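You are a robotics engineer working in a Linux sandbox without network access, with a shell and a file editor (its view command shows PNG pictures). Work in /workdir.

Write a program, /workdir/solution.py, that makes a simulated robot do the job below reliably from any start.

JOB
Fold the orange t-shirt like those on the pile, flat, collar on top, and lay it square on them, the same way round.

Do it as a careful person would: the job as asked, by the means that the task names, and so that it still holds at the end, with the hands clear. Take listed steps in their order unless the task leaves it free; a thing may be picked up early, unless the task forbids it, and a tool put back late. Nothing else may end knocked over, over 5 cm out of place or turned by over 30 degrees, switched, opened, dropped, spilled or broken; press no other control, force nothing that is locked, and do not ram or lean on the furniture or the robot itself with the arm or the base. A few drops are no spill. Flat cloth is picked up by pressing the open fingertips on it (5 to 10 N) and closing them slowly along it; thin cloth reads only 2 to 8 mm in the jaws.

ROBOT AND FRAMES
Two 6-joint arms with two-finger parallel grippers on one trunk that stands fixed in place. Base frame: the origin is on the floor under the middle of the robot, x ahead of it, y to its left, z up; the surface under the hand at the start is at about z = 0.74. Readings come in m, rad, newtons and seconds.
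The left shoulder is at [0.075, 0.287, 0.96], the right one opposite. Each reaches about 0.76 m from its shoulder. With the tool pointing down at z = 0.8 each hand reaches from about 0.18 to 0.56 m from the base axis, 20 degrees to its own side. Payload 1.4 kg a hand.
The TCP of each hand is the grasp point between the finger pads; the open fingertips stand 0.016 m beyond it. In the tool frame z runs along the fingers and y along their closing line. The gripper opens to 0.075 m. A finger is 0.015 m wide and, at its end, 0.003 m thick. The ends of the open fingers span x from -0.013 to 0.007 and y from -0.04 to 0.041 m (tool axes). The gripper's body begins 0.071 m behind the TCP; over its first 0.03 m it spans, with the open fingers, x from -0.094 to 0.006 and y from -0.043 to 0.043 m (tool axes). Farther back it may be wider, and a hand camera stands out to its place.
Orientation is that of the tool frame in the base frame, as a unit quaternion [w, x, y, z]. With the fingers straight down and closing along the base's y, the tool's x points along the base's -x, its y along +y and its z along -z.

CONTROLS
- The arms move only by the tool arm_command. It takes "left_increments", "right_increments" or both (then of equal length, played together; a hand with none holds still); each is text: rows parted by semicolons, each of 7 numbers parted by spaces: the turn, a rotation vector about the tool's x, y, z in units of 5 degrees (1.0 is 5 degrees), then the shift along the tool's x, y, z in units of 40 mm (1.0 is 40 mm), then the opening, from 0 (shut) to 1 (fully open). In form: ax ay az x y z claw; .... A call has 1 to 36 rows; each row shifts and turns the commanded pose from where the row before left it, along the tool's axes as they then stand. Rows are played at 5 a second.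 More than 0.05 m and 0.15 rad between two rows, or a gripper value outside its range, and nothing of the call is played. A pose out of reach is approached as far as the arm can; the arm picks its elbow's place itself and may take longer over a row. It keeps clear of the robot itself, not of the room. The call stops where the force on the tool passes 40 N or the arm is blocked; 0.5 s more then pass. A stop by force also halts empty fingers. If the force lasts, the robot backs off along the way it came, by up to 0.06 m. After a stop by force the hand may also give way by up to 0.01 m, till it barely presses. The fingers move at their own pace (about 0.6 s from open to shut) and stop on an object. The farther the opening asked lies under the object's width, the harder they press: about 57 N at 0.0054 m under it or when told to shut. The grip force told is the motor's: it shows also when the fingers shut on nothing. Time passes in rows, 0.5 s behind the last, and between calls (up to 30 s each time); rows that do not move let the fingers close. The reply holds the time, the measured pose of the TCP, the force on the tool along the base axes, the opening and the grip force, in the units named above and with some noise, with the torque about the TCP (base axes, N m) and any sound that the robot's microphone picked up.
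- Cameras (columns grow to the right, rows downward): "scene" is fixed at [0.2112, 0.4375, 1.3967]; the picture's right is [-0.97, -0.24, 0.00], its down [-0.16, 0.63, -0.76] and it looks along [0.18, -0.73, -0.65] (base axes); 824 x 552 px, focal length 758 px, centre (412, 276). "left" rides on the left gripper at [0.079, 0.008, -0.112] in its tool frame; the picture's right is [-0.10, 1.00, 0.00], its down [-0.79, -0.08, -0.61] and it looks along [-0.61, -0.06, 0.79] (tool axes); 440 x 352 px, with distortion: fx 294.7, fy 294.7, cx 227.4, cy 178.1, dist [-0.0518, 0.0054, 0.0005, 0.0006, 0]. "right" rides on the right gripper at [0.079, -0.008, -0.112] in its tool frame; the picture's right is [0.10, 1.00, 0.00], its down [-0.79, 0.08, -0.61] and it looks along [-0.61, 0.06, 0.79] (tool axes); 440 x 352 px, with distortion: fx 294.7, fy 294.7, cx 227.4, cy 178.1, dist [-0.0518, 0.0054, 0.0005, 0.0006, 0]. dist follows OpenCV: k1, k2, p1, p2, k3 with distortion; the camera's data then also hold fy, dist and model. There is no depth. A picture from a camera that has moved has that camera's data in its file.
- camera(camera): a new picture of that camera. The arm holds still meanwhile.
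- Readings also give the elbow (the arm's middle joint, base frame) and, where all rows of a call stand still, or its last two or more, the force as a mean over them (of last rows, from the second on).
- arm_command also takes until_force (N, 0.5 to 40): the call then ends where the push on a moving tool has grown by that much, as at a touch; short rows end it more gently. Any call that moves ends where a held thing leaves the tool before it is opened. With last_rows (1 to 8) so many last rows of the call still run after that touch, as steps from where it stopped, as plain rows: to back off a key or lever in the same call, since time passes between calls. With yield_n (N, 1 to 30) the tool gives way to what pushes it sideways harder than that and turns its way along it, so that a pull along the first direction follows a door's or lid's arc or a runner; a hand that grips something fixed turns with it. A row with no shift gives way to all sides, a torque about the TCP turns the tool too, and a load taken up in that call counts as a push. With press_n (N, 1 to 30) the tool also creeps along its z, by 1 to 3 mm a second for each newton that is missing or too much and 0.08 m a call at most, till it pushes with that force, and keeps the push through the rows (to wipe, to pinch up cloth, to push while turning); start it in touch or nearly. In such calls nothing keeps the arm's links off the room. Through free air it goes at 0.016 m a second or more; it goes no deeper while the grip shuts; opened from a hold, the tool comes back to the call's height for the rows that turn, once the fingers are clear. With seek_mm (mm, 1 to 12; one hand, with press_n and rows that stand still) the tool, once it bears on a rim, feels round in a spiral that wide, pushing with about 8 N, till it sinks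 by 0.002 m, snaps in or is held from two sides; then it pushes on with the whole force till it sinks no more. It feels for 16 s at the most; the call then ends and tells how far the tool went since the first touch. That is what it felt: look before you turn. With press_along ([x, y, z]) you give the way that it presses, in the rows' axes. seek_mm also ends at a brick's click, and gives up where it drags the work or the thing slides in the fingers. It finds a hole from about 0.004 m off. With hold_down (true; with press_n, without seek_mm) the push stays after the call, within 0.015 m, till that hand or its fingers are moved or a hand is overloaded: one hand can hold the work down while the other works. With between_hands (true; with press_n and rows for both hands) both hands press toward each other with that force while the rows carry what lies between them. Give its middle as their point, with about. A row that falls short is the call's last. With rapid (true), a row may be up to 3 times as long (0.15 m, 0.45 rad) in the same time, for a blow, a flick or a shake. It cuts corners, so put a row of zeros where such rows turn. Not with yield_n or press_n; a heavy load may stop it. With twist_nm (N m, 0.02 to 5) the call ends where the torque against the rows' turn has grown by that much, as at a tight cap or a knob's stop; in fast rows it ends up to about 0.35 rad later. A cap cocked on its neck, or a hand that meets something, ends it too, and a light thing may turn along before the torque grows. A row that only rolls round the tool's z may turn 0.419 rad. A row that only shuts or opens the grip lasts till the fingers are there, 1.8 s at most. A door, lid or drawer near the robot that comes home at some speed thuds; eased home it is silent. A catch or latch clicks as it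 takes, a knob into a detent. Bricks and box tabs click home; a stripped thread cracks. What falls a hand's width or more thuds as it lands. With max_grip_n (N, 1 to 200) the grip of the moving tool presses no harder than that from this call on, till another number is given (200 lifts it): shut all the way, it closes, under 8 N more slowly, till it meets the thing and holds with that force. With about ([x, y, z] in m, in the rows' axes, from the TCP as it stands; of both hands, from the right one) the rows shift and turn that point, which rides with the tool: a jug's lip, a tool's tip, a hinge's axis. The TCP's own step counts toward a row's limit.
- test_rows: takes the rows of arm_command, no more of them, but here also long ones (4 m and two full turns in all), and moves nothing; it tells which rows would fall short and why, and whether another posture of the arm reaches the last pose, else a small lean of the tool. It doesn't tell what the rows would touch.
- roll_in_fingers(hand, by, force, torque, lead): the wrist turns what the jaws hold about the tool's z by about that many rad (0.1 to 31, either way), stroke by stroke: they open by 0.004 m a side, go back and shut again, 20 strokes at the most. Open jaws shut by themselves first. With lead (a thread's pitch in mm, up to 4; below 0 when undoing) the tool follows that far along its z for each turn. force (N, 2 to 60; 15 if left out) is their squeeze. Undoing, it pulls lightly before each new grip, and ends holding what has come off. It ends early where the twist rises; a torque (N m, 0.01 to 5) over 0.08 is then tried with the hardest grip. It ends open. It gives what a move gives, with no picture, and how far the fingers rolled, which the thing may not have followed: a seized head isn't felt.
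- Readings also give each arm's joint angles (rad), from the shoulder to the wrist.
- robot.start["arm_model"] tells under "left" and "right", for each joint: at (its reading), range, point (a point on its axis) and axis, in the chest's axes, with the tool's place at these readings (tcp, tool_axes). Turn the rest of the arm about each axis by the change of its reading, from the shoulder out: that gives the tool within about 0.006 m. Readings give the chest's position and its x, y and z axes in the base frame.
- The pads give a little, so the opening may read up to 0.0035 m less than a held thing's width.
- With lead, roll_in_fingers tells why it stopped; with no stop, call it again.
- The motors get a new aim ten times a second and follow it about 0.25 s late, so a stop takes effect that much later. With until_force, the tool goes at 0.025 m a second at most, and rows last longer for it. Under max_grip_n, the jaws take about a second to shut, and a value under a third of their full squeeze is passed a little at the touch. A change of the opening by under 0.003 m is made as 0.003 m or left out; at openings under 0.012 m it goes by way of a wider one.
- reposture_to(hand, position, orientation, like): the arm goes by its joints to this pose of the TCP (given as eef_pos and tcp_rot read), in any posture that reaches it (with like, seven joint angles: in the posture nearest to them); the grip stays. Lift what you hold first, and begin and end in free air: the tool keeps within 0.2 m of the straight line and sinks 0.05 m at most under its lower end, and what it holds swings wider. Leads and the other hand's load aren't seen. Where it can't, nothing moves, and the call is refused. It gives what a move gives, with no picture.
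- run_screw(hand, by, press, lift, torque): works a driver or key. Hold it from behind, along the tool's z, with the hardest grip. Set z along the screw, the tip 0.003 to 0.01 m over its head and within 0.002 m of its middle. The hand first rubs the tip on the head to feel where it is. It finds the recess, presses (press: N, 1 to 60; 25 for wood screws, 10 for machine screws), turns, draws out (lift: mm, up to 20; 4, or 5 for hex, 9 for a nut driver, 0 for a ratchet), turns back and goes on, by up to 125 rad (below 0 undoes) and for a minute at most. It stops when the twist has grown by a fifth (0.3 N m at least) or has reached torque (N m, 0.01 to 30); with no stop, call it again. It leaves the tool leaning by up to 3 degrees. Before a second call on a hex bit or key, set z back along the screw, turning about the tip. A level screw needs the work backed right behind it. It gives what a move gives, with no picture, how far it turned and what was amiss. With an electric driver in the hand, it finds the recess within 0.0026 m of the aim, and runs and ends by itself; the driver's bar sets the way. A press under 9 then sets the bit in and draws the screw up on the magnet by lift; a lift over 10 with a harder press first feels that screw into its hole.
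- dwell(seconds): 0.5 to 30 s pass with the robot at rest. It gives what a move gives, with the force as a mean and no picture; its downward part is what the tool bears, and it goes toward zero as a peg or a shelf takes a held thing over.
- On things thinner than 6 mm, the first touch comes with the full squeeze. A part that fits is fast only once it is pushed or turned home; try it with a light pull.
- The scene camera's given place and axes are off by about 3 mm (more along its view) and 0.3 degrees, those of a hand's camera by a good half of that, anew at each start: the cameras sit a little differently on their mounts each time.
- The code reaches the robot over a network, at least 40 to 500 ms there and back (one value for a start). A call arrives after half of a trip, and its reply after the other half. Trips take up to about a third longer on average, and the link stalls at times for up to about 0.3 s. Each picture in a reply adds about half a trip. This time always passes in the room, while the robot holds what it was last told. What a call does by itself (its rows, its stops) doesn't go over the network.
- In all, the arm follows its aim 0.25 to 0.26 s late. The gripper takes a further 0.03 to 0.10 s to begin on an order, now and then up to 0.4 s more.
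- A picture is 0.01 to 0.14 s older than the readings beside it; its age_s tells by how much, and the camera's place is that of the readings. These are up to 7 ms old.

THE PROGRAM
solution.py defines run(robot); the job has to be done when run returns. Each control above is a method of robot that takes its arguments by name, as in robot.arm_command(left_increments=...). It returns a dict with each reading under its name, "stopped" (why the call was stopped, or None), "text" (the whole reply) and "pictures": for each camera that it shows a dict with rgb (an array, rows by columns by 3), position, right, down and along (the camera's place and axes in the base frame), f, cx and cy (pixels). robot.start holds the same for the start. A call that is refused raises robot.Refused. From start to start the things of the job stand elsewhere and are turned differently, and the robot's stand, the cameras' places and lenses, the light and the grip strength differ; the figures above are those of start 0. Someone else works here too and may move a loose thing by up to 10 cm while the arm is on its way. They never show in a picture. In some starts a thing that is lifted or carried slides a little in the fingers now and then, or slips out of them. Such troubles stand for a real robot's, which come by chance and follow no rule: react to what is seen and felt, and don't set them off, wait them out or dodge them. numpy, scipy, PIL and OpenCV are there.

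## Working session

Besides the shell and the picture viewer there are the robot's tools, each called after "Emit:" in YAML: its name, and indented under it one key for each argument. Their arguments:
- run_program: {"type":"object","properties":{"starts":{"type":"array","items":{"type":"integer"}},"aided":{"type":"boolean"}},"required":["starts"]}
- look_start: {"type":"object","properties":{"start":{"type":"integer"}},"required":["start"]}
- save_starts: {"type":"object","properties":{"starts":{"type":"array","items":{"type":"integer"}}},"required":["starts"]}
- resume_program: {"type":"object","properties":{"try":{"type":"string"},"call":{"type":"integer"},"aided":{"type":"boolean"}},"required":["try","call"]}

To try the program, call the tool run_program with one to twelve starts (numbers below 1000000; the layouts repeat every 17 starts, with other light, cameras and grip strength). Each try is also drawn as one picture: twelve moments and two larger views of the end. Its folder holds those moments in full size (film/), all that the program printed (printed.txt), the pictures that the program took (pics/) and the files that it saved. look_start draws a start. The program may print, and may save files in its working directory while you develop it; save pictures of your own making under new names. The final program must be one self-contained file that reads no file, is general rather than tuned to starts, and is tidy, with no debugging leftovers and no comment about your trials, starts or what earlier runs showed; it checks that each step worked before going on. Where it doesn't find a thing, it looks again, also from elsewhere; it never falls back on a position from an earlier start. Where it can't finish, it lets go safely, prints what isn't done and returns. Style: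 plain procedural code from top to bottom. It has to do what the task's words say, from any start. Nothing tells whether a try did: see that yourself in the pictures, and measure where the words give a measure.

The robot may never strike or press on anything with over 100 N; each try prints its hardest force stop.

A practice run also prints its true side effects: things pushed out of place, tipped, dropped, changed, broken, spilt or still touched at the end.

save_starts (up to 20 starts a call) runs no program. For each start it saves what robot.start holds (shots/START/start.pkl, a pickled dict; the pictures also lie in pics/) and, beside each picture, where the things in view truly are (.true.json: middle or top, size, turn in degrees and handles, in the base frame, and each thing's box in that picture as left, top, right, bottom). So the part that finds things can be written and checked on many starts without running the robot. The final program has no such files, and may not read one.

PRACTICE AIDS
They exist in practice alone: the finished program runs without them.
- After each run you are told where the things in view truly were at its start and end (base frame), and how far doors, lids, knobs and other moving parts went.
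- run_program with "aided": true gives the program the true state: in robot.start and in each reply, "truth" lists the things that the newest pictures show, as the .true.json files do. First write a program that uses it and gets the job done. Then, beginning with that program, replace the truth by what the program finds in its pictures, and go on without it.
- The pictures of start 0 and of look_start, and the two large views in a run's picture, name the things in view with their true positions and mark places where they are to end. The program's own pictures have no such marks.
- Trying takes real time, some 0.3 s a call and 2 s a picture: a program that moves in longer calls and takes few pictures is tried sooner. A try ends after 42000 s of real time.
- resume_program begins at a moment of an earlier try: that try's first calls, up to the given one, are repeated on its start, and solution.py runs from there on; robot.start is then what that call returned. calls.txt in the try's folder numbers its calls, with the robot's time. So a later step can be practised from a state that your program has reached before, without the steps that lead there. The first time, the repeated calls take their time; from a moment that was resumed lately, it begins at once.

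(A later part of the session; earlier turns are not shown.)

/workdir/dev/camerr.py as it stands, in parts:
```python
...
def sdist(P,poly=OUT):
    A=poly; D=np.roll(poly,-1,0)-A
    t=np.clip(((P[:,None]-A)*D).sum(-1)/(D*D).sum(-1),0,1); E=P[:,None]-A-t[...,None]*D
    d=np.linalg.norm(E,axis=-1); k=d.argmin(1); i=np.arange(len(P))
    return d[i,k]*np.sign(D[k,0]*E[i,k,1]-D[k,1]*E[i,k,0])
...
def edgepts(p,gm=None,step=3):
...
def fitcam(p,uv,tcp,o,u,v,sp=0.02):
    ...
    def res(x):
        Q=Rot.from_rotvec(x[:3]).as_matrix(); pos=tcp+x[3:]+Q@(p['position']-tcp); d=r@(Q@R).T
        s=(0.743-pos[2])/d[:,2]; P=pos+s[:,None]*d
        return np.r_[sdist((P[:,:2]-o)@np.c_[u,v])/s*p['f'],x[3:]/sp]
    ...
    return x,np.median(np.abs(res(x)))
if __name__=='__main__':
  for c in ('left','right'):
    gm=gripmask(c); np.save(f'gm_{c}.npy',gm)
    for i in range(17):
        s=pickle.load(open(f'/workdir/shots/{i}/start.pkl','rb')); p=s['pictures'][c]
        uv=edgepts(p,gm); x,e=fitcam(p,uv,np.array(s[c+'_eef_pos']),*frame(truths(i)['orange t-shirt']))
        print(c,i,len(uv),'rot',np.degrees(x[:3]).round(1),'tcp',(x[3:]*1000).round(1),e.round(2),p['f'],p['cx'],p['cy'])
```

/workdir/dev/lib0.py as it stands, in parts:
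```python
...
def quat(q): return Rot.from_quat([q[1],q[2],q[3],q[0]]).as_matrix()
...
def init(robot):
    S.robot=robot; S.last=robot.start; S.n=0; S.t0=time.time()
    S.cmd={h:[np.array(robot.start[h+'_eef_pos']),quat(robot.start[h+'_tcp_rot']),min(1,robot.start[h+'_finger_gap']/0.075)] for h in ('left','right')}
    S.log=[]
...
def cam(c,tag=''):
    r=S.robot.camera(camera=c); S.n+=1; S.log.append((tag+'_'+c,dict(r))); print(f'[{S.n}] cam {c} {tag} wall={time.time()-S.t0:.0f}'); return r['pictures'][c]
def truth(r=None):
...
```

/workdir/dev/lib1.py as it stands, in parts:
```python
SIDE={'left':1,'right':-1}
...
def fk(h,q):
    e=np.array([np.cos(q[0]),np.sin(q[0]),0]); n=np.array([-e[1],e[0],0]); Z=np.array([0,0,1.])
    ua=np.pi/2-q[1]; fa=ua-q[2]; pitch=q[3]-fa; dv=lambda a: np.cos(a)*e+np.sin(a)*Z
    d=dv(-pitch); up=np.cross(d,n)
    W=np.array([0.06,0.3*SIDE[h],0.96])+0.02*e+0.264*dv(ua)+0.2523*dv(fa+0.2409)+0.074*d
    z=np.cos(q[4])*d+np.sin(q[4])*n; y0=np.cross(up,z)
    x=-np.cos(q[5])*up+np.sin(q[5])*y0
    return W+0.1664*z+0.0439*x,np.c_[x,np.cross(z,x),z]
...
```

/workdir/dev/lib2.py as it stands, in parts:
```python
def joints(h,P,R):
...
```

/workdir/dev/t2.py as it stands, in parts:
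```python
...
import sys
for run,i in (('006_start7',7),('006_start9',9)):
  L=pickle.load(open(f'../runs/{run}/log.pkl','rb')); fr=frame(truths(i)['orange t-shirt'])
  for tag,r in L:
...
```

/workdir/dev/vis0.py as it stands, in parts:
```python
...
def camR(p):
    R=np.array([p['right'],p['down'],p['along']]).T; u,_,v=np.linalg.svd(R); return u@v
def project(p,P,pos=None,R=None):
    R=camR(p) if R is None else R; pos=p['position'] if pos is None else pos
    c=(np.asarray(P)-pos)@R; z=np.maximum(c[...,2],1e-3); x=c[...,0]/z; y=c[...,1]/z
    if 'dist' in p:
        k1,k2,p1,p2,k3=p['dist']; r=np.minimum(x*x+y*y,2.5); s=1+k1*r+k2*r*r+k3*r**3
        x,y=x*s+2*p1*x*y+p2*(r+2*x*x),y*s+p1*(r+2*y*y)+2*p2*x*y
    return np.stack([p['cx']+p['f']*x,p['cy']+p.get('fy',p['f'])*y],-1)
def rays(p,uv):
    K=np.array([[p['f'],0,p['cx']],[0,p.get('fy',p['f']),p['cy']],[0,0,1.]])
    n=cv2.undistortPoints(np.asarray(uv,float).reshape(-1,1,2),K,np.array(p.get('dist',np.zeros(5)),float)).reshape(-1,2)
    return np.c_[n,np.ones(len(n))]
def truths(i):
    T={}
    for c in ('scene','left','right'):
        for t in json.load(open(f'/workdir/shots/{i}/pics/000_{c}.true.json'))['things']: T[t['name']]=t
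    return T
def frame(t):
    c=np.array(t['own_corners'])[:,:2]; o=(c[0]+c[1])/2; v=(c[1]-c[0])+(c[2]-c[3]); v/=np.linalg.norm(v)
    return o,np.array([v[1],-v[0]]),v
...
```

View /tmp/a.png

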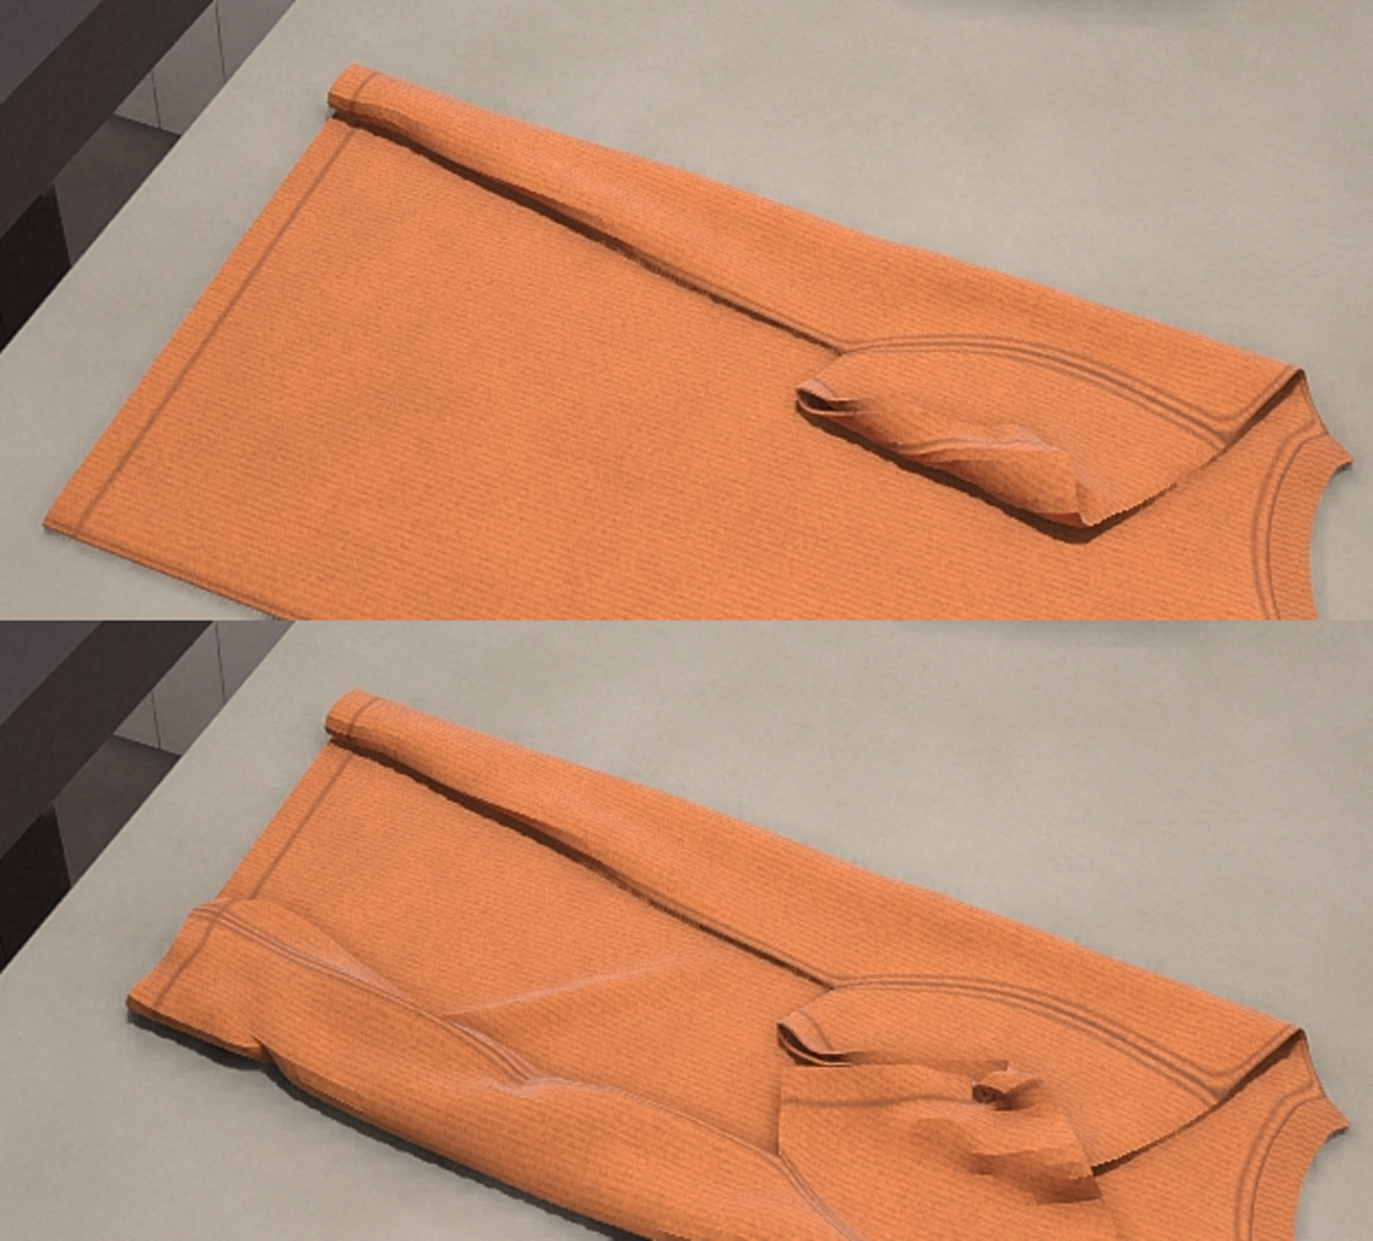

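```bash
cd /workdir/dev; cat lib0.py lib1.py lib2.py > lib.py; cat > t3.py <<'EOF'
from camerr import *
import lib
def views(run,c):
    L=pickle.load(open(f'../runs/{run}/log.pkl','rb')); out=[]
    for tag,r in L:
        if 'left_eef_pos' in r: last=r
        if tag!='cal_'+c: continue
        p=r['pictures'][c]; uv=edgepts(p,np.load(f'gm_{c}.npy'))
        P=np.array(last[c+'_eef_pos']); R=lib.quat(last[c+'_tcp_rot'])
        out.append(dict(p=p,r=rays(p,uv),P=P,R=R,q=lib.joints(c,P,R)[0]))
    return out
def corr(c,V,x,mode):
    q=V['q']; P0,R0=lib.fk(c,q); dq=x[:6].copy()
    if mode>=2:
        rad=np.hypot(P0[0]-0.06,P0[1]-0.3*lib.SIDE[c]); dq[1]+=x[12]*(rad-0.35); dq[2]+=x[13]*(rad-0.35)
    P1,R1=lib.fk(c,q+dq); Q=R1@R0.T
    if mode>=1: Q=Q@V['R']@Rot.from_rotvec(x[6:9]).as_matrix()@V['R'].T; P1=P1+V['R']@x[9:12]
    return Q,P1-P0
def resid(V,Q,t,fr):
    o,u,v=fr; p=V['p']; pos=V['P']+t+Q@(p['position']-V['P']); d=V['r']@(Q@camR(p)).T
    s=(0.743-pos[2])/d[:,2]; P=pos+s[:,None]*d
    return sdist((P[:,:2]-o)@np.c_[u,v])/s*p['f']
if __name__=='__main__':
  fr=frame(truths(7)['orange t-shirt'])
  for c in ('left','right'):
    Vs=views('006_start7',c)
    for mode in (0,1,2):
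        x=np.zeros(14)
        f=lambda x: np.r_[np.concatenate([resid(V,*corr(c,V,x,mode),fr) for V in Vs]),x[:9]/0.05,x[9:12]/0.01,x[12:]/0.1]
        for fs in (10,3,1): x=least_squares(f,x,loss='cauchy',f_scale=fs,x_scale=0.01).x
        print(c,mode,np.degrees(x[:9]).round(1),(x[9:12]*1000).round(1),np.degrees(x[12:]).round(1),[round(float(np.median(np.abs(resid(V,*corr(c,V,x,mode),fr)))),1) for V in Vs])
    for V in Vs:
        Q,t=corr(c,V,x,mode)
        g=lambda y: np.r_[resid(V,Rot.from_rotvec(y[:3]).as_matrix()@Q,t+y[3:],fr),y[3:]/0.001,y[:3]/0.01]
        y=least_squares(g,np.zeros(6),loss='soft_l1',f_scale=1,x_scale=0.01).x
        print('   ',np.degrees(V['q']).round(0),np.degrees(Rot.from_matrix(Q).as_rotvec()).round(1),(t*1000).round(1),'extra',np.degrees(y[:3]).round(2),(y[3:]*1000).round(1))
EOF
python3 t3.py
```

```text
left 0 [ 0.1  0.2  1.5  0.4  0.1 -0.1  0.   0.   0. ] [0. 0. 0.] [0. 0.] [2.8, 1.5, 2.4, 3.8, 5.3, 2.3, 3.4, 5.8, 14.1, 6.4]
left 1 [ 1.5  0.3 -0.   2.  -1.2 -1.2 -0.2  0.6  0.7] [-3.5  3.9 -2.9] [0. 0.] [0.8, 0.8, 1.6, 0.9, 0.3, 0.7, 4.5, 4.6, 0.5, 0.8]
left 2 [ 1.6 -0.6  1.   1.5 -1.2 -1.4 -0.4  0.7  0.9] [-4.7  2.6 -2.4] [0.4 1. ] [0.8, 0.5, 1.9, 0.9, 0.5, 0.6, 3.7, 5.1, 0.5, 0.6]
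    [ -28.   18.   66.   83.  -26. -110.] [-0.8  2.9  1.5] [-2.  15.6 -1.5] extra [ 1.33  1.03 -0.57] [ 9.7 -9.   4. ]
    [ -13.  -24.  108.   81.  -31. -111.] [-1.5  2.5  1.5] [-6.2  9.6 -2.4] extra [ 0.37 -0.02 -0.47] [ 1.5 -1.5 -1.1]
    [   1.   20.   65.   79.  -31. -111.] [-2.1  2.3  1.5] [-8.8 13.4 -2. ] extra [-0.94  0.09 -0.63] [6.  0.4 2.7]
    [ -28.   30.   49.   81.  -26. -111.] [-0.7  3.   1.3] [-0.8 17.  -2.6] extra [ 0.88  1.25 -0.32] [ 9.6 -6.2  2.9]
    [-47.  16.  90.  75.  -1. -48.] [0.9 2.8 2.1] [ 1.9 11.9  3.4] extra [-0.25 -0.1   0.1 ] [-1.1  1.2 -1.5]
    [-32.  19.  89.  72.  -0.  36.] [0.8 2.1 2.1] [-3.5  6.5  2.6] extra [ -0.59 -18.74   3.56] [-85.   -3.2 -16. ]
    [-37.  30.  80.  70.  -0.  72.] [0.8 1.7 2.1] [-5.3  7.7  1.7] extra [ 15.79 -47.78  -3.67] [-193.2  -62.5   49.5]
    [-27.  34.  77.  56.   6. -26.] [0.1 3.  1.9] [-1.9 13.9  2.4] extra [-0.42 -0.11 -0.94] [-0.5 -6.1 -1.9]
    [-41.  16. 118.  47.   0. -40.] [0.6 2.8 2.1] [-0.3 10.9  3.9] extra [28.72  2.62  0.27] [  7.6 -78.4   4.8]
    [-47.  15.  90.  73.   0. -46.] [0.9 2.8 2.1] [ 2.  12.1  3.2] extra [ 0.57 -2.02  0.61] [-8.5 -2.3 -0.7]
right 0 [-0.1  0.   0.6 -0.1 -0.1 -0.1  0.   0.   0. ] [0. 0. 0.] [0. 0.] [3.1, 1.8, 1.6, 4.2, 4.6, 4.0, 2.8, 4.5, 5.6, 4.4]
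right 1 [-0.1  0.2  0.2  0.2 -0.3 -0.2  0.  -0.  -0.2] [-2.3 -0.6 -0.1] [0. 0.] [2.2, 1.5, 2.1, 2.5, 2.8, 3.9, 3.1, 4.2, 3.2, 2.8]
right 2 [-0.1  0.2  0.2  0.2 -0.3 -0.2  0.  -0.  -0.2] [-2.3 -0.6 -0.1] [0. 0.] [2.2, 1.5, 2.1, 2.5, 2.8, 3.9, 3.1, 4.2, 3.2, 2.8]
    [ 25.  -0.  87.  73.  25. 105.] [-0.6  0.2  0.2] [ 0.3 -3.4 -4.3] extra [-0.84 -0.78  2.3 ] [1.1 1.8 2.2]
    [ 11.  -6.  98.  82.  27. 107.] [-0.4  0.4  0.2] [-1.3 -3.3 -3.6] extra [ 0.09 -0.81  1.94] [ 0.4  0.4 -0.1]
    [ -2.  27.  57.  82.  31. 110.] [-0.4  0.4  0.2] [-1.5 -3.1 -4.7] extra [ 0.31 -0.87  2.02] [-0.2 -1.1  0.5]
    [ 27.  27.  53.  81.  26. 110.] [-0.6  0.2  0.2] [ 0.4 -3.5 -4.7] extra [-1.29  0.26  2.16] [8.  6.4 1.3]
    [47. 16. 88. 76.  1. 48.] [-0.7  0.2  0.3] [ 2.2 -3.  -1.8] extra [-0.42 -4.37 -0.84] [-26.   -0.5  -1.5]
    [ 32.  19.  89.  72.   0. -36.] [-0.6  0.3  0.3] [ 0.7 -0.4 -1.5] extra [0.24 0.09 2.38] [-1.1 -0.9  0.3]
    [ 37.  30.  80.  70.   0. -72.] [-0.6  0.3  0.3] [-0.7 -0.1 -1.8] extra [-1.78 -0.66  3.16] [3.6 6.9 8.9]
    [27. 35. 77. 56. -6. 25.] [-0.7  0.4  0.2] [ 1.1 -3.1 -1.8] extra [-0.57  0.26  2.74] [ 0.1  0.9 -1.2]
    [ 41.  15. 119.  47.  -1.  40.] [-0.6  0.2  0.3] [ 1.3 -3.4 -1.4] extra [-0.58 -0.59  2.18] [ 0.7 -0.4  0.3]
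    [47. 15. 90. 73. -0. 46.] [-0.7  0.2  0.3] [ 2.2 -2.9 -1.8] extra [-0.42 -3.74 -0.09] [-20.8  -0.6  -1. ]
```

```bash
cd /workdir/dev; cat > t4.py <<'EOF'
from camerr import *
import lib
# finger silhouettes in the tool frame
for c in ('left','right'):
    s=pickle.load(open('../shots/0/start.pkl','rb')); p=s['pictures'][c]; P=np.array(s[c+'_eef_pos']); R=lib.quat(s[c+'_tcp_rot'])
    print(c,(p['position']-P)@R,(R.T@camR(p)).T)
    if c=='left':
        for uv in ((147,147),(110,192),(16,283),(153,283),(302,133),(345,190),(437,272),(300,280),(226,283),(85,318),(400,306)):
            d=R.T@camR(p)@rays(p,[uv])[0]; C=(p['position']-P)@R; print(uv,C+d*(0.007-C[0])/d[0])
def hull(p,P,R,gap):
    m=np.zeros(p['rgb'].shape[:2],'u1'); g=gap/2
    for s in (-1,1):
        F=np.array([[0.008,s*(g-0.001),0.018],[0.008,s*(g+0.004),0.018],[-0.013,s*(g-0.001),0.018],[0.008,s*(g+0.024),-0.066],[0.008,s*(g-0.001),-0.07],[-0.06,s*(g-0.001),-0.06]])
        cv2.fillConvexPoly(m,cv2.convexHull(project(p,P+F@R.T).astype('i4')),1)
    F=np.array([[x,y,z] for x in (0.008,-0.094) for y in (-0.065,0.065) for z in (-0.062,-0.09)])
    cv2.fillConvexPoly(m,cv2.convexHull(project(p,P+F@R.T).astype('i4')),1)
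    return m
ims=[]
L=pickle.load(open('../runs/007_start15/log.pkl','rb'))
for tag,r in L:
    if 'left_eef_pos' in r: last=r
    for c,p in r['pictures'].items():
        if c=='scene' or not tag.startswith(('over','fold1','closed')) : continue
        m=hull(p,np.array(last[c+'_eef_pos']),lib.quat(last[c+'_tcp_rot']),last[c+'_finger_gap']); im=p['rgb'].copy()
        cv2.drawContours(im,cv2.findContours(m,cv2.RETR_LIST,cv2.CHAIN_APPROX_NONE)[0],-1,(0,255,0),1); ims.append(im)
for c in ('left',):
  for i in (0,5,9):
    s=pickle.load(open(f'../shots/{i}/start.pkl','rb')); p=s['pictures'][c]; m=hull(p,np.array(s[c+'_eef_pos']),lib.quat(s[c+'_tcp_rot']),0.075); im=p['rgb'].copy()
    cv2.drawContours(im,cv2.findContours(m,cv2.RETR_LIST,cv2.CHAIN_APPROX_NONE)[0],-1,(0,255,0),1); ims.append(im)
ims=ims[:5]+ims[-3:]
cv2.imwrite('/tmp/a.png',np.vstack([np.hstack(ims[:4]),np.hstack(ims[4:])])[...,::-1])
EOF
python3 t4.py
```

```text
left [ 0.0788  0.0075 -0.112 ] [[-0.0988  0.9951  0.0006]
 [-0.7871 -0.0778 -0.6119]
 [-0.6089 -0.0609  0.7909]]
(147, 147) [ 0.007  -0.0394  0.0113]
(110, 192) [ 0.007  -0.0475 -0.0219]
(16, 283) [ 0.007  -0.0646 -0.0628]
(153, 283) [ 0.007  -0.0209 -0.0647]
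(302, 133) [0.007  0.036  0.0119]
(345, 190) [ 0.007   0.0429 -0.0312]
(437, 272) [ 0.007   0.0566 -0.0669]
(300, 280) [ 0.007   0.0201 -0.0663]
(226, 283) [ 0.007  -0.0001 -0.0659]
(85, 318) [ 0.007  -0.0376 -0.0744]
(400, 306) [ 0.007   0.0429 -0.0754]
right [ 0.0783 -0.0077 -0.113 ] [[ 0.0985  0.9951  0.    ]
 [-0.7879  0.078  -0.6108]
 [-0.6079  0.0601  0.7918]]
```

View /tmp/a.png

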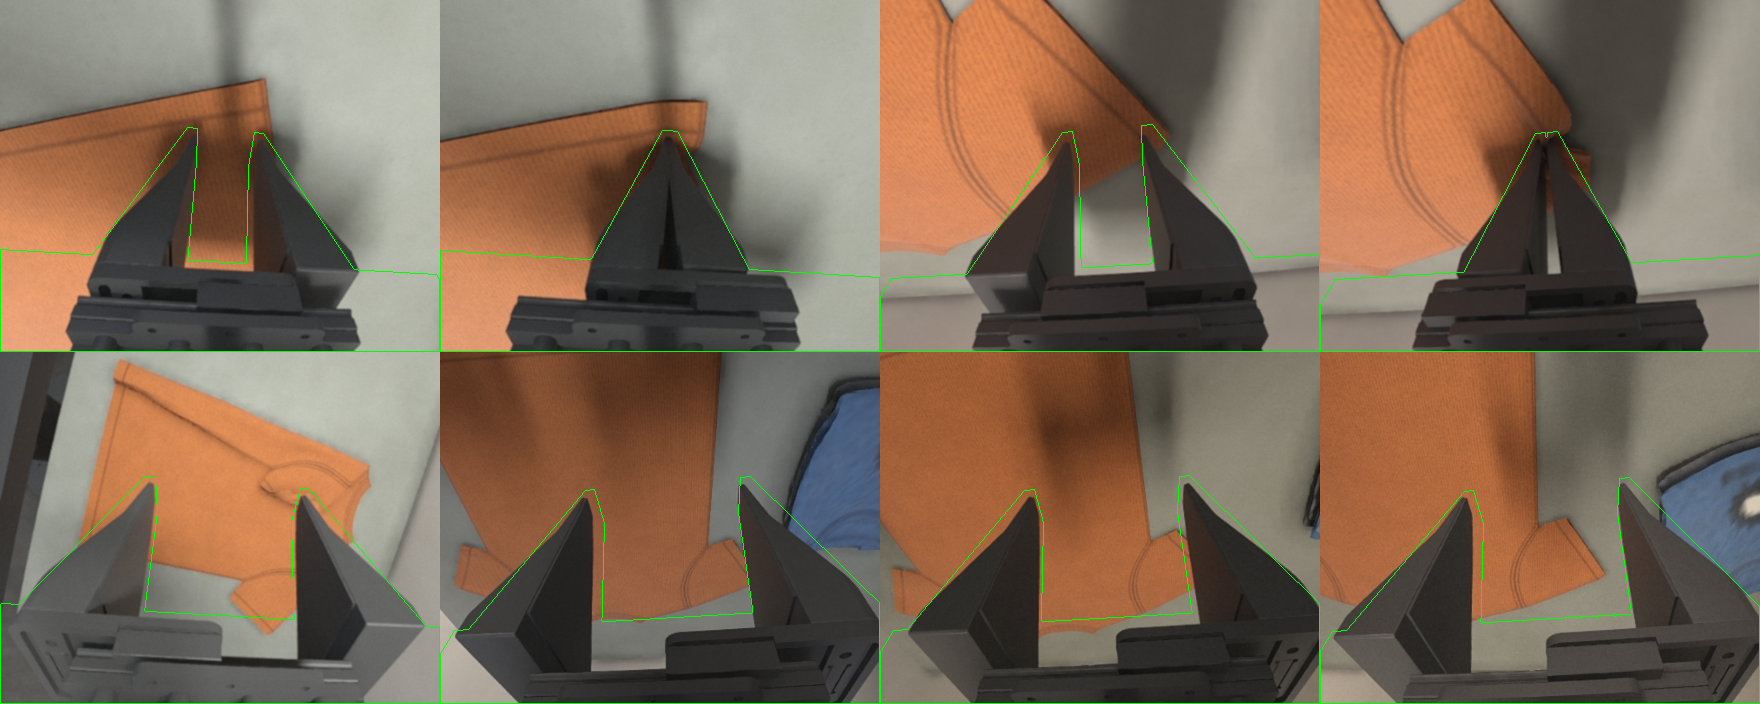

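```bash
cd /workdir; ls; ls dev runs; cat dev/lib0.py
```

```text
dev
pics
runs
shots
solution.py
start0
dev:
camerr.py
e1.py
e2.py
e3.py
fake.py
gm_left.npy
gm_right.npy
kin.py
lib.py
lib0.py
lib1.py
lib2.py
log.pkl
mont.py
t.py
t2.py
t3.py
t4.py
vis0.py

runs:
002_start1
003_start9
004_start7
005_start7
006_start13
006_start7
006_start9
007_start15
import time, pickle
import numpy as np, cv2
from scipy.spatial.transform import Rotation as Rot
np.set_printoptions(precision=4, suppress=True, linewidth=160)
DOWN=np.diag([-1.,1,-1])
def tool(yaw,tilt=0,tdir=None):
    tdir=yaw if tdir is None else tdir
    y,t,d=np.radians([yaw,tilt,tdir])
    return Rot.from_rotvec(t*np.array([np.sin(d),-np.cos(d),0])).as_matrix()@Rot.from_euler('z',y).as_matrix()@DOWN
def quat(q): return Rot.from_quat([q[1],q[2],q[3],q[0]]).as_matrix()
class S: pass
def init(robot):
    S.robot=robot; S.last=robot.start; S.n=0; S.t0=time.time()
    S.cmd={h:[np.array(robot.start[h+'_eef_pos']),quat(robot.start[h+'_tcp_rot']),min(1,robot.start[h+'_finger_gap']/0.075)] for h in ('left','right')}
    S.log=[]
def pose(h): return np.array(S.last[h+'_eef_pos']),quat(S.last[h+'_tcp_rot'])
def show(tag,hands=('left','right')):
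    r=S.last
    for h in hands:
        p,R=pose(h); c=S.cmd[h]
        print(f"[{S.n}] {tag} t={r['t']:.1f} wall={time.time()-S.t0:.0f} {h} p={p} err={(p-c[0])*1000} rot={np.degrees(Rot.from_matrix(R@c[1].T).as_rotvec()).round(1)} F={r[h+'_ft_force']} gap={r[h+'_finger_gap']} gf={r[h+'_finger_force']} stop={r['stopped']}")
def play(paths,tag='',**kw):
    n=max(len(p) for p in paths.values())
    for i in range(0,n,36):
        args={}
        for h,path in paths.items():
            path=(path+[path[-1]]*(n-len(path)))[i:i+36]; rows=[]
            p,R,g=S.cmd[h]
            for q,Q,g in path:
                w=np.degrees(Rot.from_matrix(R.T@Q).as_rotvec())/5; d=R.T@(np.array(q)-p)/0.04
                rows.append(' '.join(f'{v:.5f}' for v in (*w,*d,g))); p,R=np.array(q,float),Q
            S.cmd[h]=[p,R,g]; args[h+'_increments']=';'.join(rows)
        S.last=S.robot.arm_command(**args,**kw); S.n+=1; keep(tag)
        show(tag,paths.keys())
        short=[l for l in S.last['text'].split('\n') if not l.startswith(('left_','right_','chest','t:','left j','right j'))]
        if short: print('   !!',short)
        if any('out of reach' in l for l in short):
            for h in paths: S.cmd[h][:2]=pose(h)
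            dump(); raise RuntimeError('short')
        if S.last['stopped']: break
    return S.last
def keep(tag):
    S.log.append((tag,{k:v for k,v in S.last.items()}))
def line(a,b,step=0.04,turn=0.13,n=None):
    w=Rot.from_matrix(a[1].T@b[1]).as_rotvec(); d=np.array(b[0])-a[0]
    n=n or max(1,int(np.ceil(max(np.linalg.norm(d)/step,np.linalg.norm(w)/turn))))
    return [(a[0]+d*k/n,a[1]@Rot.from_rotvec(w*k/n).as_matrix(),a[2]+(b[2]-a[2])*k/n) for k in range(1,n+1)]
def go(tag='',step=0.04,n=None,opts={},**goals):
    paths={}
    for h,g in goals.items():
        c=S.cmd[h]; g=[c[i] if i>=len(g) or g[i] is None else g[i] for i in range(3)]; goals[h]=g
        paths[h]=line(c,g,step,n=n)
    n=max(len(p) for p in paths.values())
    return play({h:line(S.cmd[h],g,n=n) for h,g in goals.items()},tag,**opts)
def cam(c,tag=''):
    r=S.robot.camera(camera=c); S.n+=1; S.log.append((tag+'_'+c,dict(r))); print(f'[{S.n}] cam {c} {tag} wall={time.time()-S.t0:.0f}'); return r['pictures'][c]
def truth(r=None):
    r=r or S.last
    return {t['name']:t for t in r.get('truth',[])}
def dump(): pickle.dump(S.log,open('log.pkl','wb'))
```

```bash
cd /workdir/dev; cat lib1.py; echo ------; cat lib2.py; echo ------; cat e2.py
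```

```text
SIDE={'left':1,'right':-1}
def joints(h,P,R):
    """analytic joint angles (turn, shoulder, elbow, wrist pitch, wrist yaw, roll) and stretch"""
    W=np.array(P)-0.1664*R[:,2]-0.0439*R[:,0]-[0.06,0.3*SIDE[h],0.96]
    az=np.arctan2(W[1],W[0]); e=np.array([np.cos(az),np.sin(az),0]); n=np.array([-e[1],e[0],0])
    z=R[:,2]; pitch=np.arctan2(-z[2],z@e); yaw=np.arcsin(np.clip(z@n,-1,1))
    d=np.cos(pitch)*e-[0,0,np.sin(pitch)]; up=np.cross(d,n)
    roll=np.arctan2(R[:,1]@up,-R[:,0]@up)
    r=W@e-0.02-0.074*np.cos(pitch); hz=W[2]+0.074*np.sin(pitch); L=np.hypot(r,hz)
    a,b=0.264,0.2523; Lc=min(L,a+b-1e-6)
    el=np.arctan2(hz,r); ua=el+np.arccos(np.clip((a*a+Lc*Lc-b*b)/(2*a*Lc),-1,1)); fa=el-np.arccos(np.clip((b*b+Lc*Lc-a*a)/(2*b*Lc),-1,1))-0.2409
    return np.array([az,np.pi/2-ua,ua-fa,pitch+fa,yaw,roll]),L
def reach(h,P,R,slack=0.0):
    q,L=joints(h,P,R)
    return 0.12<L<0.507-slack and abs(q[3])<1.5 and abs(q[4])<1.45 and abs(q[5])<2.0
def lean(h,P,yaw,tdir=None,least=0,most=60):
    for t in np.arange(least,most+1,2.0):
        if reach(h,P,tool(yaw,t,tdir)): return t
    print('UNREACH',h,P,yaw); return most
def azim(h,P): return np.degrees(np.arctan2(P[1]-0.3*SIDE[h],P[0]-0.06))
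def tipoff(R): return R@np.array([-0.003,0,0.016])
def low(R,g=0):
    c=np.array([[x,y,0.016] for x in (-0.013,0.007) for y in (-g*0.0375-0.002,g*0.0375+0.002)])@R.T
    return c[:,2].min()
def at(P,R,g=0):
    "TCP that puts the fingertips at P (lowest point at P[2])"
    o=tipoff(R); return np.array([P[0]-o[0],P[1]-o[1],P[2]-low(R,g)])
def sync(h):
    p,R=pose(h); S.cmd[h][0]=p
def route(pts,step=0.04,turn=0.13):
    "pts: {hand:[poses]} equal length; rows through all of them"
    out={h:[] for h in pts}; cur={h:S.cmd[h] for h in pts}
    for k in range(len(next(iter(pts.values())))):
        n=max(len(line(cur[h],pts[h][k],step,turn)) for h in pts)
        for h in pts: out[h]+=line(cur[h],pts[h][k],n=n); cur[h]=pts[h][k]
    return out
def touch(h,depth=0.03,force=5):
    c=S.cmd[h]; z0=c[0][2]; off=pose(h)[0][2]-z0
    r=go('touch',step=0.01,opts=dict(until_force=force),**{h:(c[0]-[0,0,depth],)})
    if r['stopped']: S.cmd[h][0]=np.array([*S.cmd[h][0][:2],pose(h)[0][2]-off])
    print('   tip z',pose(h)[0][2]+low(pose(h)[1],c[2]))
def shirt_frame(t):
    c=np.array(t['own_corners'])[:,:2]; o=(c[0]+c[1])/2; v=(c[1]-c[0])+(c[2]-c[3]); v/=np.linalg.norm(v)
    return o,np.array([v[1],-v[0]]),v
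def lookpose(h,C,aim,head):
    "tool pose that puts the camera at C looking at aim, the picture's down toward azimuth head"
    s=SIDE[h]; M=np.array([[-0.10*s,1,0],[-0.79,-0.08*s,-0.61],[-0.61,-0.06*s,0.79]]).T; u,_,v=np.linalg.svd(M); M=u@v
    a=np.array(aim,float)-C; a/=np.linalg.norm(a); d=np.array([np.cos(np.radians(head)),np.sin(np.radians(head)),0]); d-=a*(d@a); d/=np.linalg.norm(d)
    R=np.c_[np.cross(d,a),d,a]@M.T
    return np.array(C)-R@np.array([0.079,0.008*s,-0.112]),R
def best_look(h,T,top=1.25,avoid=None):
    best=None; T=np.array(T,float)
    for head in range(-150,151,15):
        e=np.array([np.cos(np.radians(head)),np.sin(np.radians(head)),0]); n=np.array([-e[1],e[0],0])
        for z in np.arange(1.06,top+0.001,0.03):
            for b in (-0.05,0,0.05,0.1,0.15):
                for sd in (-0.12,-0.06,0,0.06,0.12):
                    sc=z-2.0*(b*b+sd*sd)-0.0002*abs(head)
                    if best and sc<best[0]: continue
                    C=np.array([T[0],T[1],z])-b*e+sd*n
                    P,R=lookpose(h,C,T+e*0.16*(z-0.74),head)
                    if reach(h,P,R,0.01) and abs(joints(h,P,R)[0][3])<1.45 and P[0]>0.2: best=(sc,P,R,C,head)
    return best[1],best[2]
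def park(h): return (np.array([0.25,0.42*SIDE[h],0.97]),tool(0,15),1)
def survey(h,T,tag):
    P,R=best_look(h,T); go('look',**{h:(P,R,1)}); cam(h,tag)
def fk(h,q):
    e=np.array([np.cos(q[0]),np.sin(q[0]),0]); n=np.array([-e[1],e[0],0]); Z=np.array([0,0,1.])
    ua=np.pi/2-q[1]; fa=ua-q[2]; pitch=q[3]-fa; dv=lambda a: np.cos(a)*e+np.sin(a)*Z
    d=dv(-pitch); up=np.cross(d,n)
    W=np.array([0.06,0.3*SIDE[h],0.96])+0.02*e+0.264*dv(ua)+0.2523*dv(fa+0.2409)+0.074*d
    z=np.cos(q[4])*d+np.sin(q[4])*n; y0=np.cross(up,z)
    x=-np.cos(q[5])*up+np.sin(q[5])*y0
    return W+0.1664*z+0.0439*x,np.c_[x,np.cross(z,x),z]
def travel(tag='travel',**goals):
    pts={}
    for h,g in goals.items():
        a=joints(h,*S.cmd[h][:2])[0]; b=joints(h,g[0],g[1])[0]; zlo=min(S.cmd[h][0][2],g[0][2]); pts[h]=[]
        for f in np.linspace(0,1,121)[1:]:
            P,R=fk(h,a+(b-a)*f); P[2]=max(P[2],zlo); pts[h].append((P,R,g[2]))
        pts[h][-1]=(np.array(g[0]),g[1],g[2])
    return play(thin(pts),tag)
def thin(pts,step=0.047,turn=0.145):
    n=len(next(iter(pts.values()))); out={h:[] for h in pts}; cur={h:S.cmd[h] for h in pts}
    for k in range(n):
        if k==n-1 or any(np.linalg.norm(pts[h][k+1][0]-cur[h][0])>step or Rot.from_matrix(cur[h][1].T@pts[h][k+1][1]).magnitude()>turn for h in pts):
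            for h in pts: out[h].append(pts[h][k]); cur[h]=pts[h][k]
    return out
def park(h): return (np.array([0.30,0.45*SIDE[h],0.95]),tool(20*SIDE[h],15),1)
def survey(h,T,tag):
    P,R=best_look(h,T); travel('look',**{h:(P,R,1)}); cam(h,tag)
------
def joints(h,P,R):
    x,y,z=R[...,0],R[...,1],R[...,2]
    W=np.asarray(P)-0.1664*z-0.0439*x-[0.06,0.3*SIDE[h],0.96]
    az=np.arctan2(W[...,1],W[...,0]); c,s=np.cos(az),np.sin(az)
    pitch=np.arctan2(-z[...,2],z[...,0]*c+z[...,1]*s); yaw=np.arcsin(np.clip(z[...,1]*c-z[...,0]*s,-1,1))
    up=np.stack([np.sin(pitch)*c,np.sin(pitch)*s,np.cos(pitch)],-1)
    roll=np.arctan2((y*up).sum(-1),-(x*up).sum(-1))
    r=np.hypot(W[...,0],W[...,1])-0.02-0.074*np.cos(pitch); hz=W[...,2]+0.074*np.sin(pitch); L=np.hypot(r,hz)
    a,b=0.264,0.2523; Lc=np.clip(L,0.05,a+b-1e-6); el=np.arctan2(hz,r)
    ua=el+np.arccos(np.clip((a*a+Lc*Lc-b*b)/(2*a*Lc),-1,1)); fa=el-np.arccos(np.clip((b*b+Lc*Lc-a*a)/(2*b*Lc),-1,1))-0.2409
    return np.stack([az,np.pi/2-ua,ua-fa,pitch+fa,yaw,roll],-1),L
BODY=np.array([[x,y,z,0.004] for x in (-0.094,0.01) for y in (-0.06,0.06) for z in (-0.071,-0.10)]+[[0.007,0,0.016,0.002],[0.079,0,-0.112,0.028],[-0.044,0,-0.166,0.05],[-0.044,0,-0.24,0.05]])
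def feasible(h,P,R,floor=0.745):
    q,L=joints(h,P,R)
    ok=(L>0.14)&(L<0.507)&(np.abs(q[...,3])<1.48)&(np.abs(q[...,4])<1.42)&(np.abs(q[...,5])<2.0)&(q[...,1]>-1.2)
    B=np.asarray(P)[...,None,:]+np.einsum('...ij,kj->...ki',R,BODY[:,:3]); r=BODY[:,3]
    ok&=((B[...,0]-r>0.165)|(B[...,2]-r>0.856)).all(-1)
    ok&=(B[...,2]-r>floor+0.005)[...,r!=0.002].all(-1)
    return ok
def at(P,R,g=0):
    tips=np.array([[x,y,0.016] for x in (-0.013,0.007) for y in (-g*0.0375-0.002,g*0.0375+0.002)])
    o=R@np.array([-0.003,0,0.016]); o[...,2]=(R[...,2,:]@tips.T).min(-1)
    return np.asarray(P)-o
_g=np.arange(-72,73,4.0); TURNS=np.stack(np.meshgrid(_g,_g,_g),-1).reshape(-1,3); TURNS=TURNS[np.argsort((TURNS**2).sum(1),kind='stable')][:26000]
TURNM=Rot.from_rotvec(np.radians(TURNS)).as_matrix()
def near_pose(h,tip,R,g=0,floor=0.745):
    for i in (slice(0,1),slice(1,600),slice(600,6000),slice(6000,None)):
        Q=TURNM[i]@R; P=at(tip,Q,g); ok=np.flatnonzero(feasible(h,P,Q,floor))
        if len(ok): return P[ok[0]],Q[ok[0]],g
    raise RuntimeError(f'no pose {h} {tip}')
def pinch_pose(h,tip,yaw,g,swing=30,tilt0=0,rise=0.03):
    for _,d,t in sorted((1.5*abs(d)+abs(t-tilt0),d,t) for d in range(-swing,swing+1,3) for t in range(-24,49,3)):
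        R=tool(yaw+d,t); P=at(tip,R,g)
        if feasible(h,P-[0,0,0.004],R,0.735) and feasible(h,P+[0,0,rise],R):
            print('   pinch pose',h,np.array(tip),'yaw',round(yaw+d),'tilt',t); return R
    raise RuntimeError(f'no pinch {h} {tip}')
def best_look(h,T,top=1.25):
    best=None; T=np.array(T,float); s=SIDE[h]
    for head in range(-150,151,15):
        e=np.array([np.cos(np.radians(head)),np.sin(np.radians(head)),0]); n=np.array([-e[1],e[0],0])
        for z in np.arange(top,1.0,-0.03):
            for b in (-0.1,-0.05,0,0.05,0.1,0.15,0.2):
                for sd in (-0.18,-0.12,-0.06,0,0.06,0.12,0.18):
                    sc=z-2.0*(b*b+sd*sd)-0.0002*abs(head)-0.3*(head*s*np.sign(0.3-T[1]*s+0.1)<-100)*0
                    if best and sc<best[0]: continue
                    C=np.array([T[0],T[1],z])-b*e+sd*n
                    P,R=lookpose(h,C,T+e*0.16*(z-0.74),head)
                    if feasible(h,P,R) and abs(joints(h,P,R)[0][3])<1.42 and abs(joints(h,P,R)[0][5])<1.93 and P[0]>0.2: best=(sc,P,R,C,head)
    return best[1],best[2]
------
VF=0.107
def pinch(h):
    cam(h,'over'); touch(h,0.04)
    c=S.cmd[h]; d=[c[0]-[0,0,0.004],c[1],c[2]]
    play({h:[tuple(d)]+line(d,[d[0],d[1],0],n=6)},'close'); cam(h,'closed')
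def side_fold(s,o,u,v):
    far,near=('left','right') if s>0 else ('right','left')
    W=lambda a,b,z=0.742: np.r_[o+a*u+s*b*v,z]
    yaw=np.degrees(np.arctan2(u[1],u[0]))
    G={far:0.036,near:0.030}; A={far:(0.358,0.243),near:(0.022,0.170)}
    R={h:pinch_pose(h,W(*A[h]),yaw,G[h]/0.075) for h in G}
    over=lambda h,z: (at(W(*A[h],z),R[h],G[h]/0.075),R[h],G[h]/0.075)
    wait=near_pose(far,W(0.33,0.40,0.86),tool(yaw,25),G[far]/0.075)
    travel(**{far:wait,near:near_pose(near,W(*A[near],0.81),R[near],G[near]/0.075)}); go('down',**{near:over(near,0.765)}); pinch(near)
    def arc(h,f):
        w=A[h][1]-G[h]/2-VF; a=np.pi*f
        b=VF+w*np.cos(a)+G[h]/2*(1-f)**2; z=0.748+0.012*f+w*(0.75 if h==far else 0.9)*np.sin(a)
        P=W(A[h][0],b,z)
        return near_pose(h,P,R[h] if h==far else tool(yaw,min(42,20+45*f),yaw+90*s))
    play(route({near:[arc(near,0.17),arc(near,0.33)],far:[wait,wait]}),'lean')
    play(route({far:[near_pose(far,W(*A[far],0.80),R[far],G[far]/0.075),over(far,0.765)]}),'over'); pinch(far)
    pts={h:[arc(h,f if h==far else max(f,0.33)) for f in np.linspace(0,1,7)[1:]] for h in G}
    play(route(pts,0.03),'fold')
    for h in G: cam(h,'folded')
    pts={}
    for h in G:
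        p,Q,_=S.cmd[h]; d=np.r_[-s*v,0]; e=-Q[:,2]
        pts[h]=[(p,Q,0.15),(p+d*0.004+[0,0,0.003],Q,0.3),(p+d*0.01+e*0.025,Q,0.35),(p+d*0.01+e*0.08+[0,0,0.02],Q,0.35)]
    play(route(pts,0.03),'release')
def run(robot):
    init(robot); t=truth(); o,u,v=shirt_frame(t['orange t-shirt'])
    side_fold(1,o,u,v)
    travel(left=park('left'),right=park('right')); cam('scene','fold1')
    survey('right',np.r_[o+0.22*u,0.74],'fold1'); travel(right=park('right'))
    side_fold(-1,o,u,v)
    travel(left=park('left'),right=park('right'))
    survey('right',np.r_[o+0.22*u,0.74],'fold2')
    travel(right=park('right')); cam('scene','fold2')
    dump()
```

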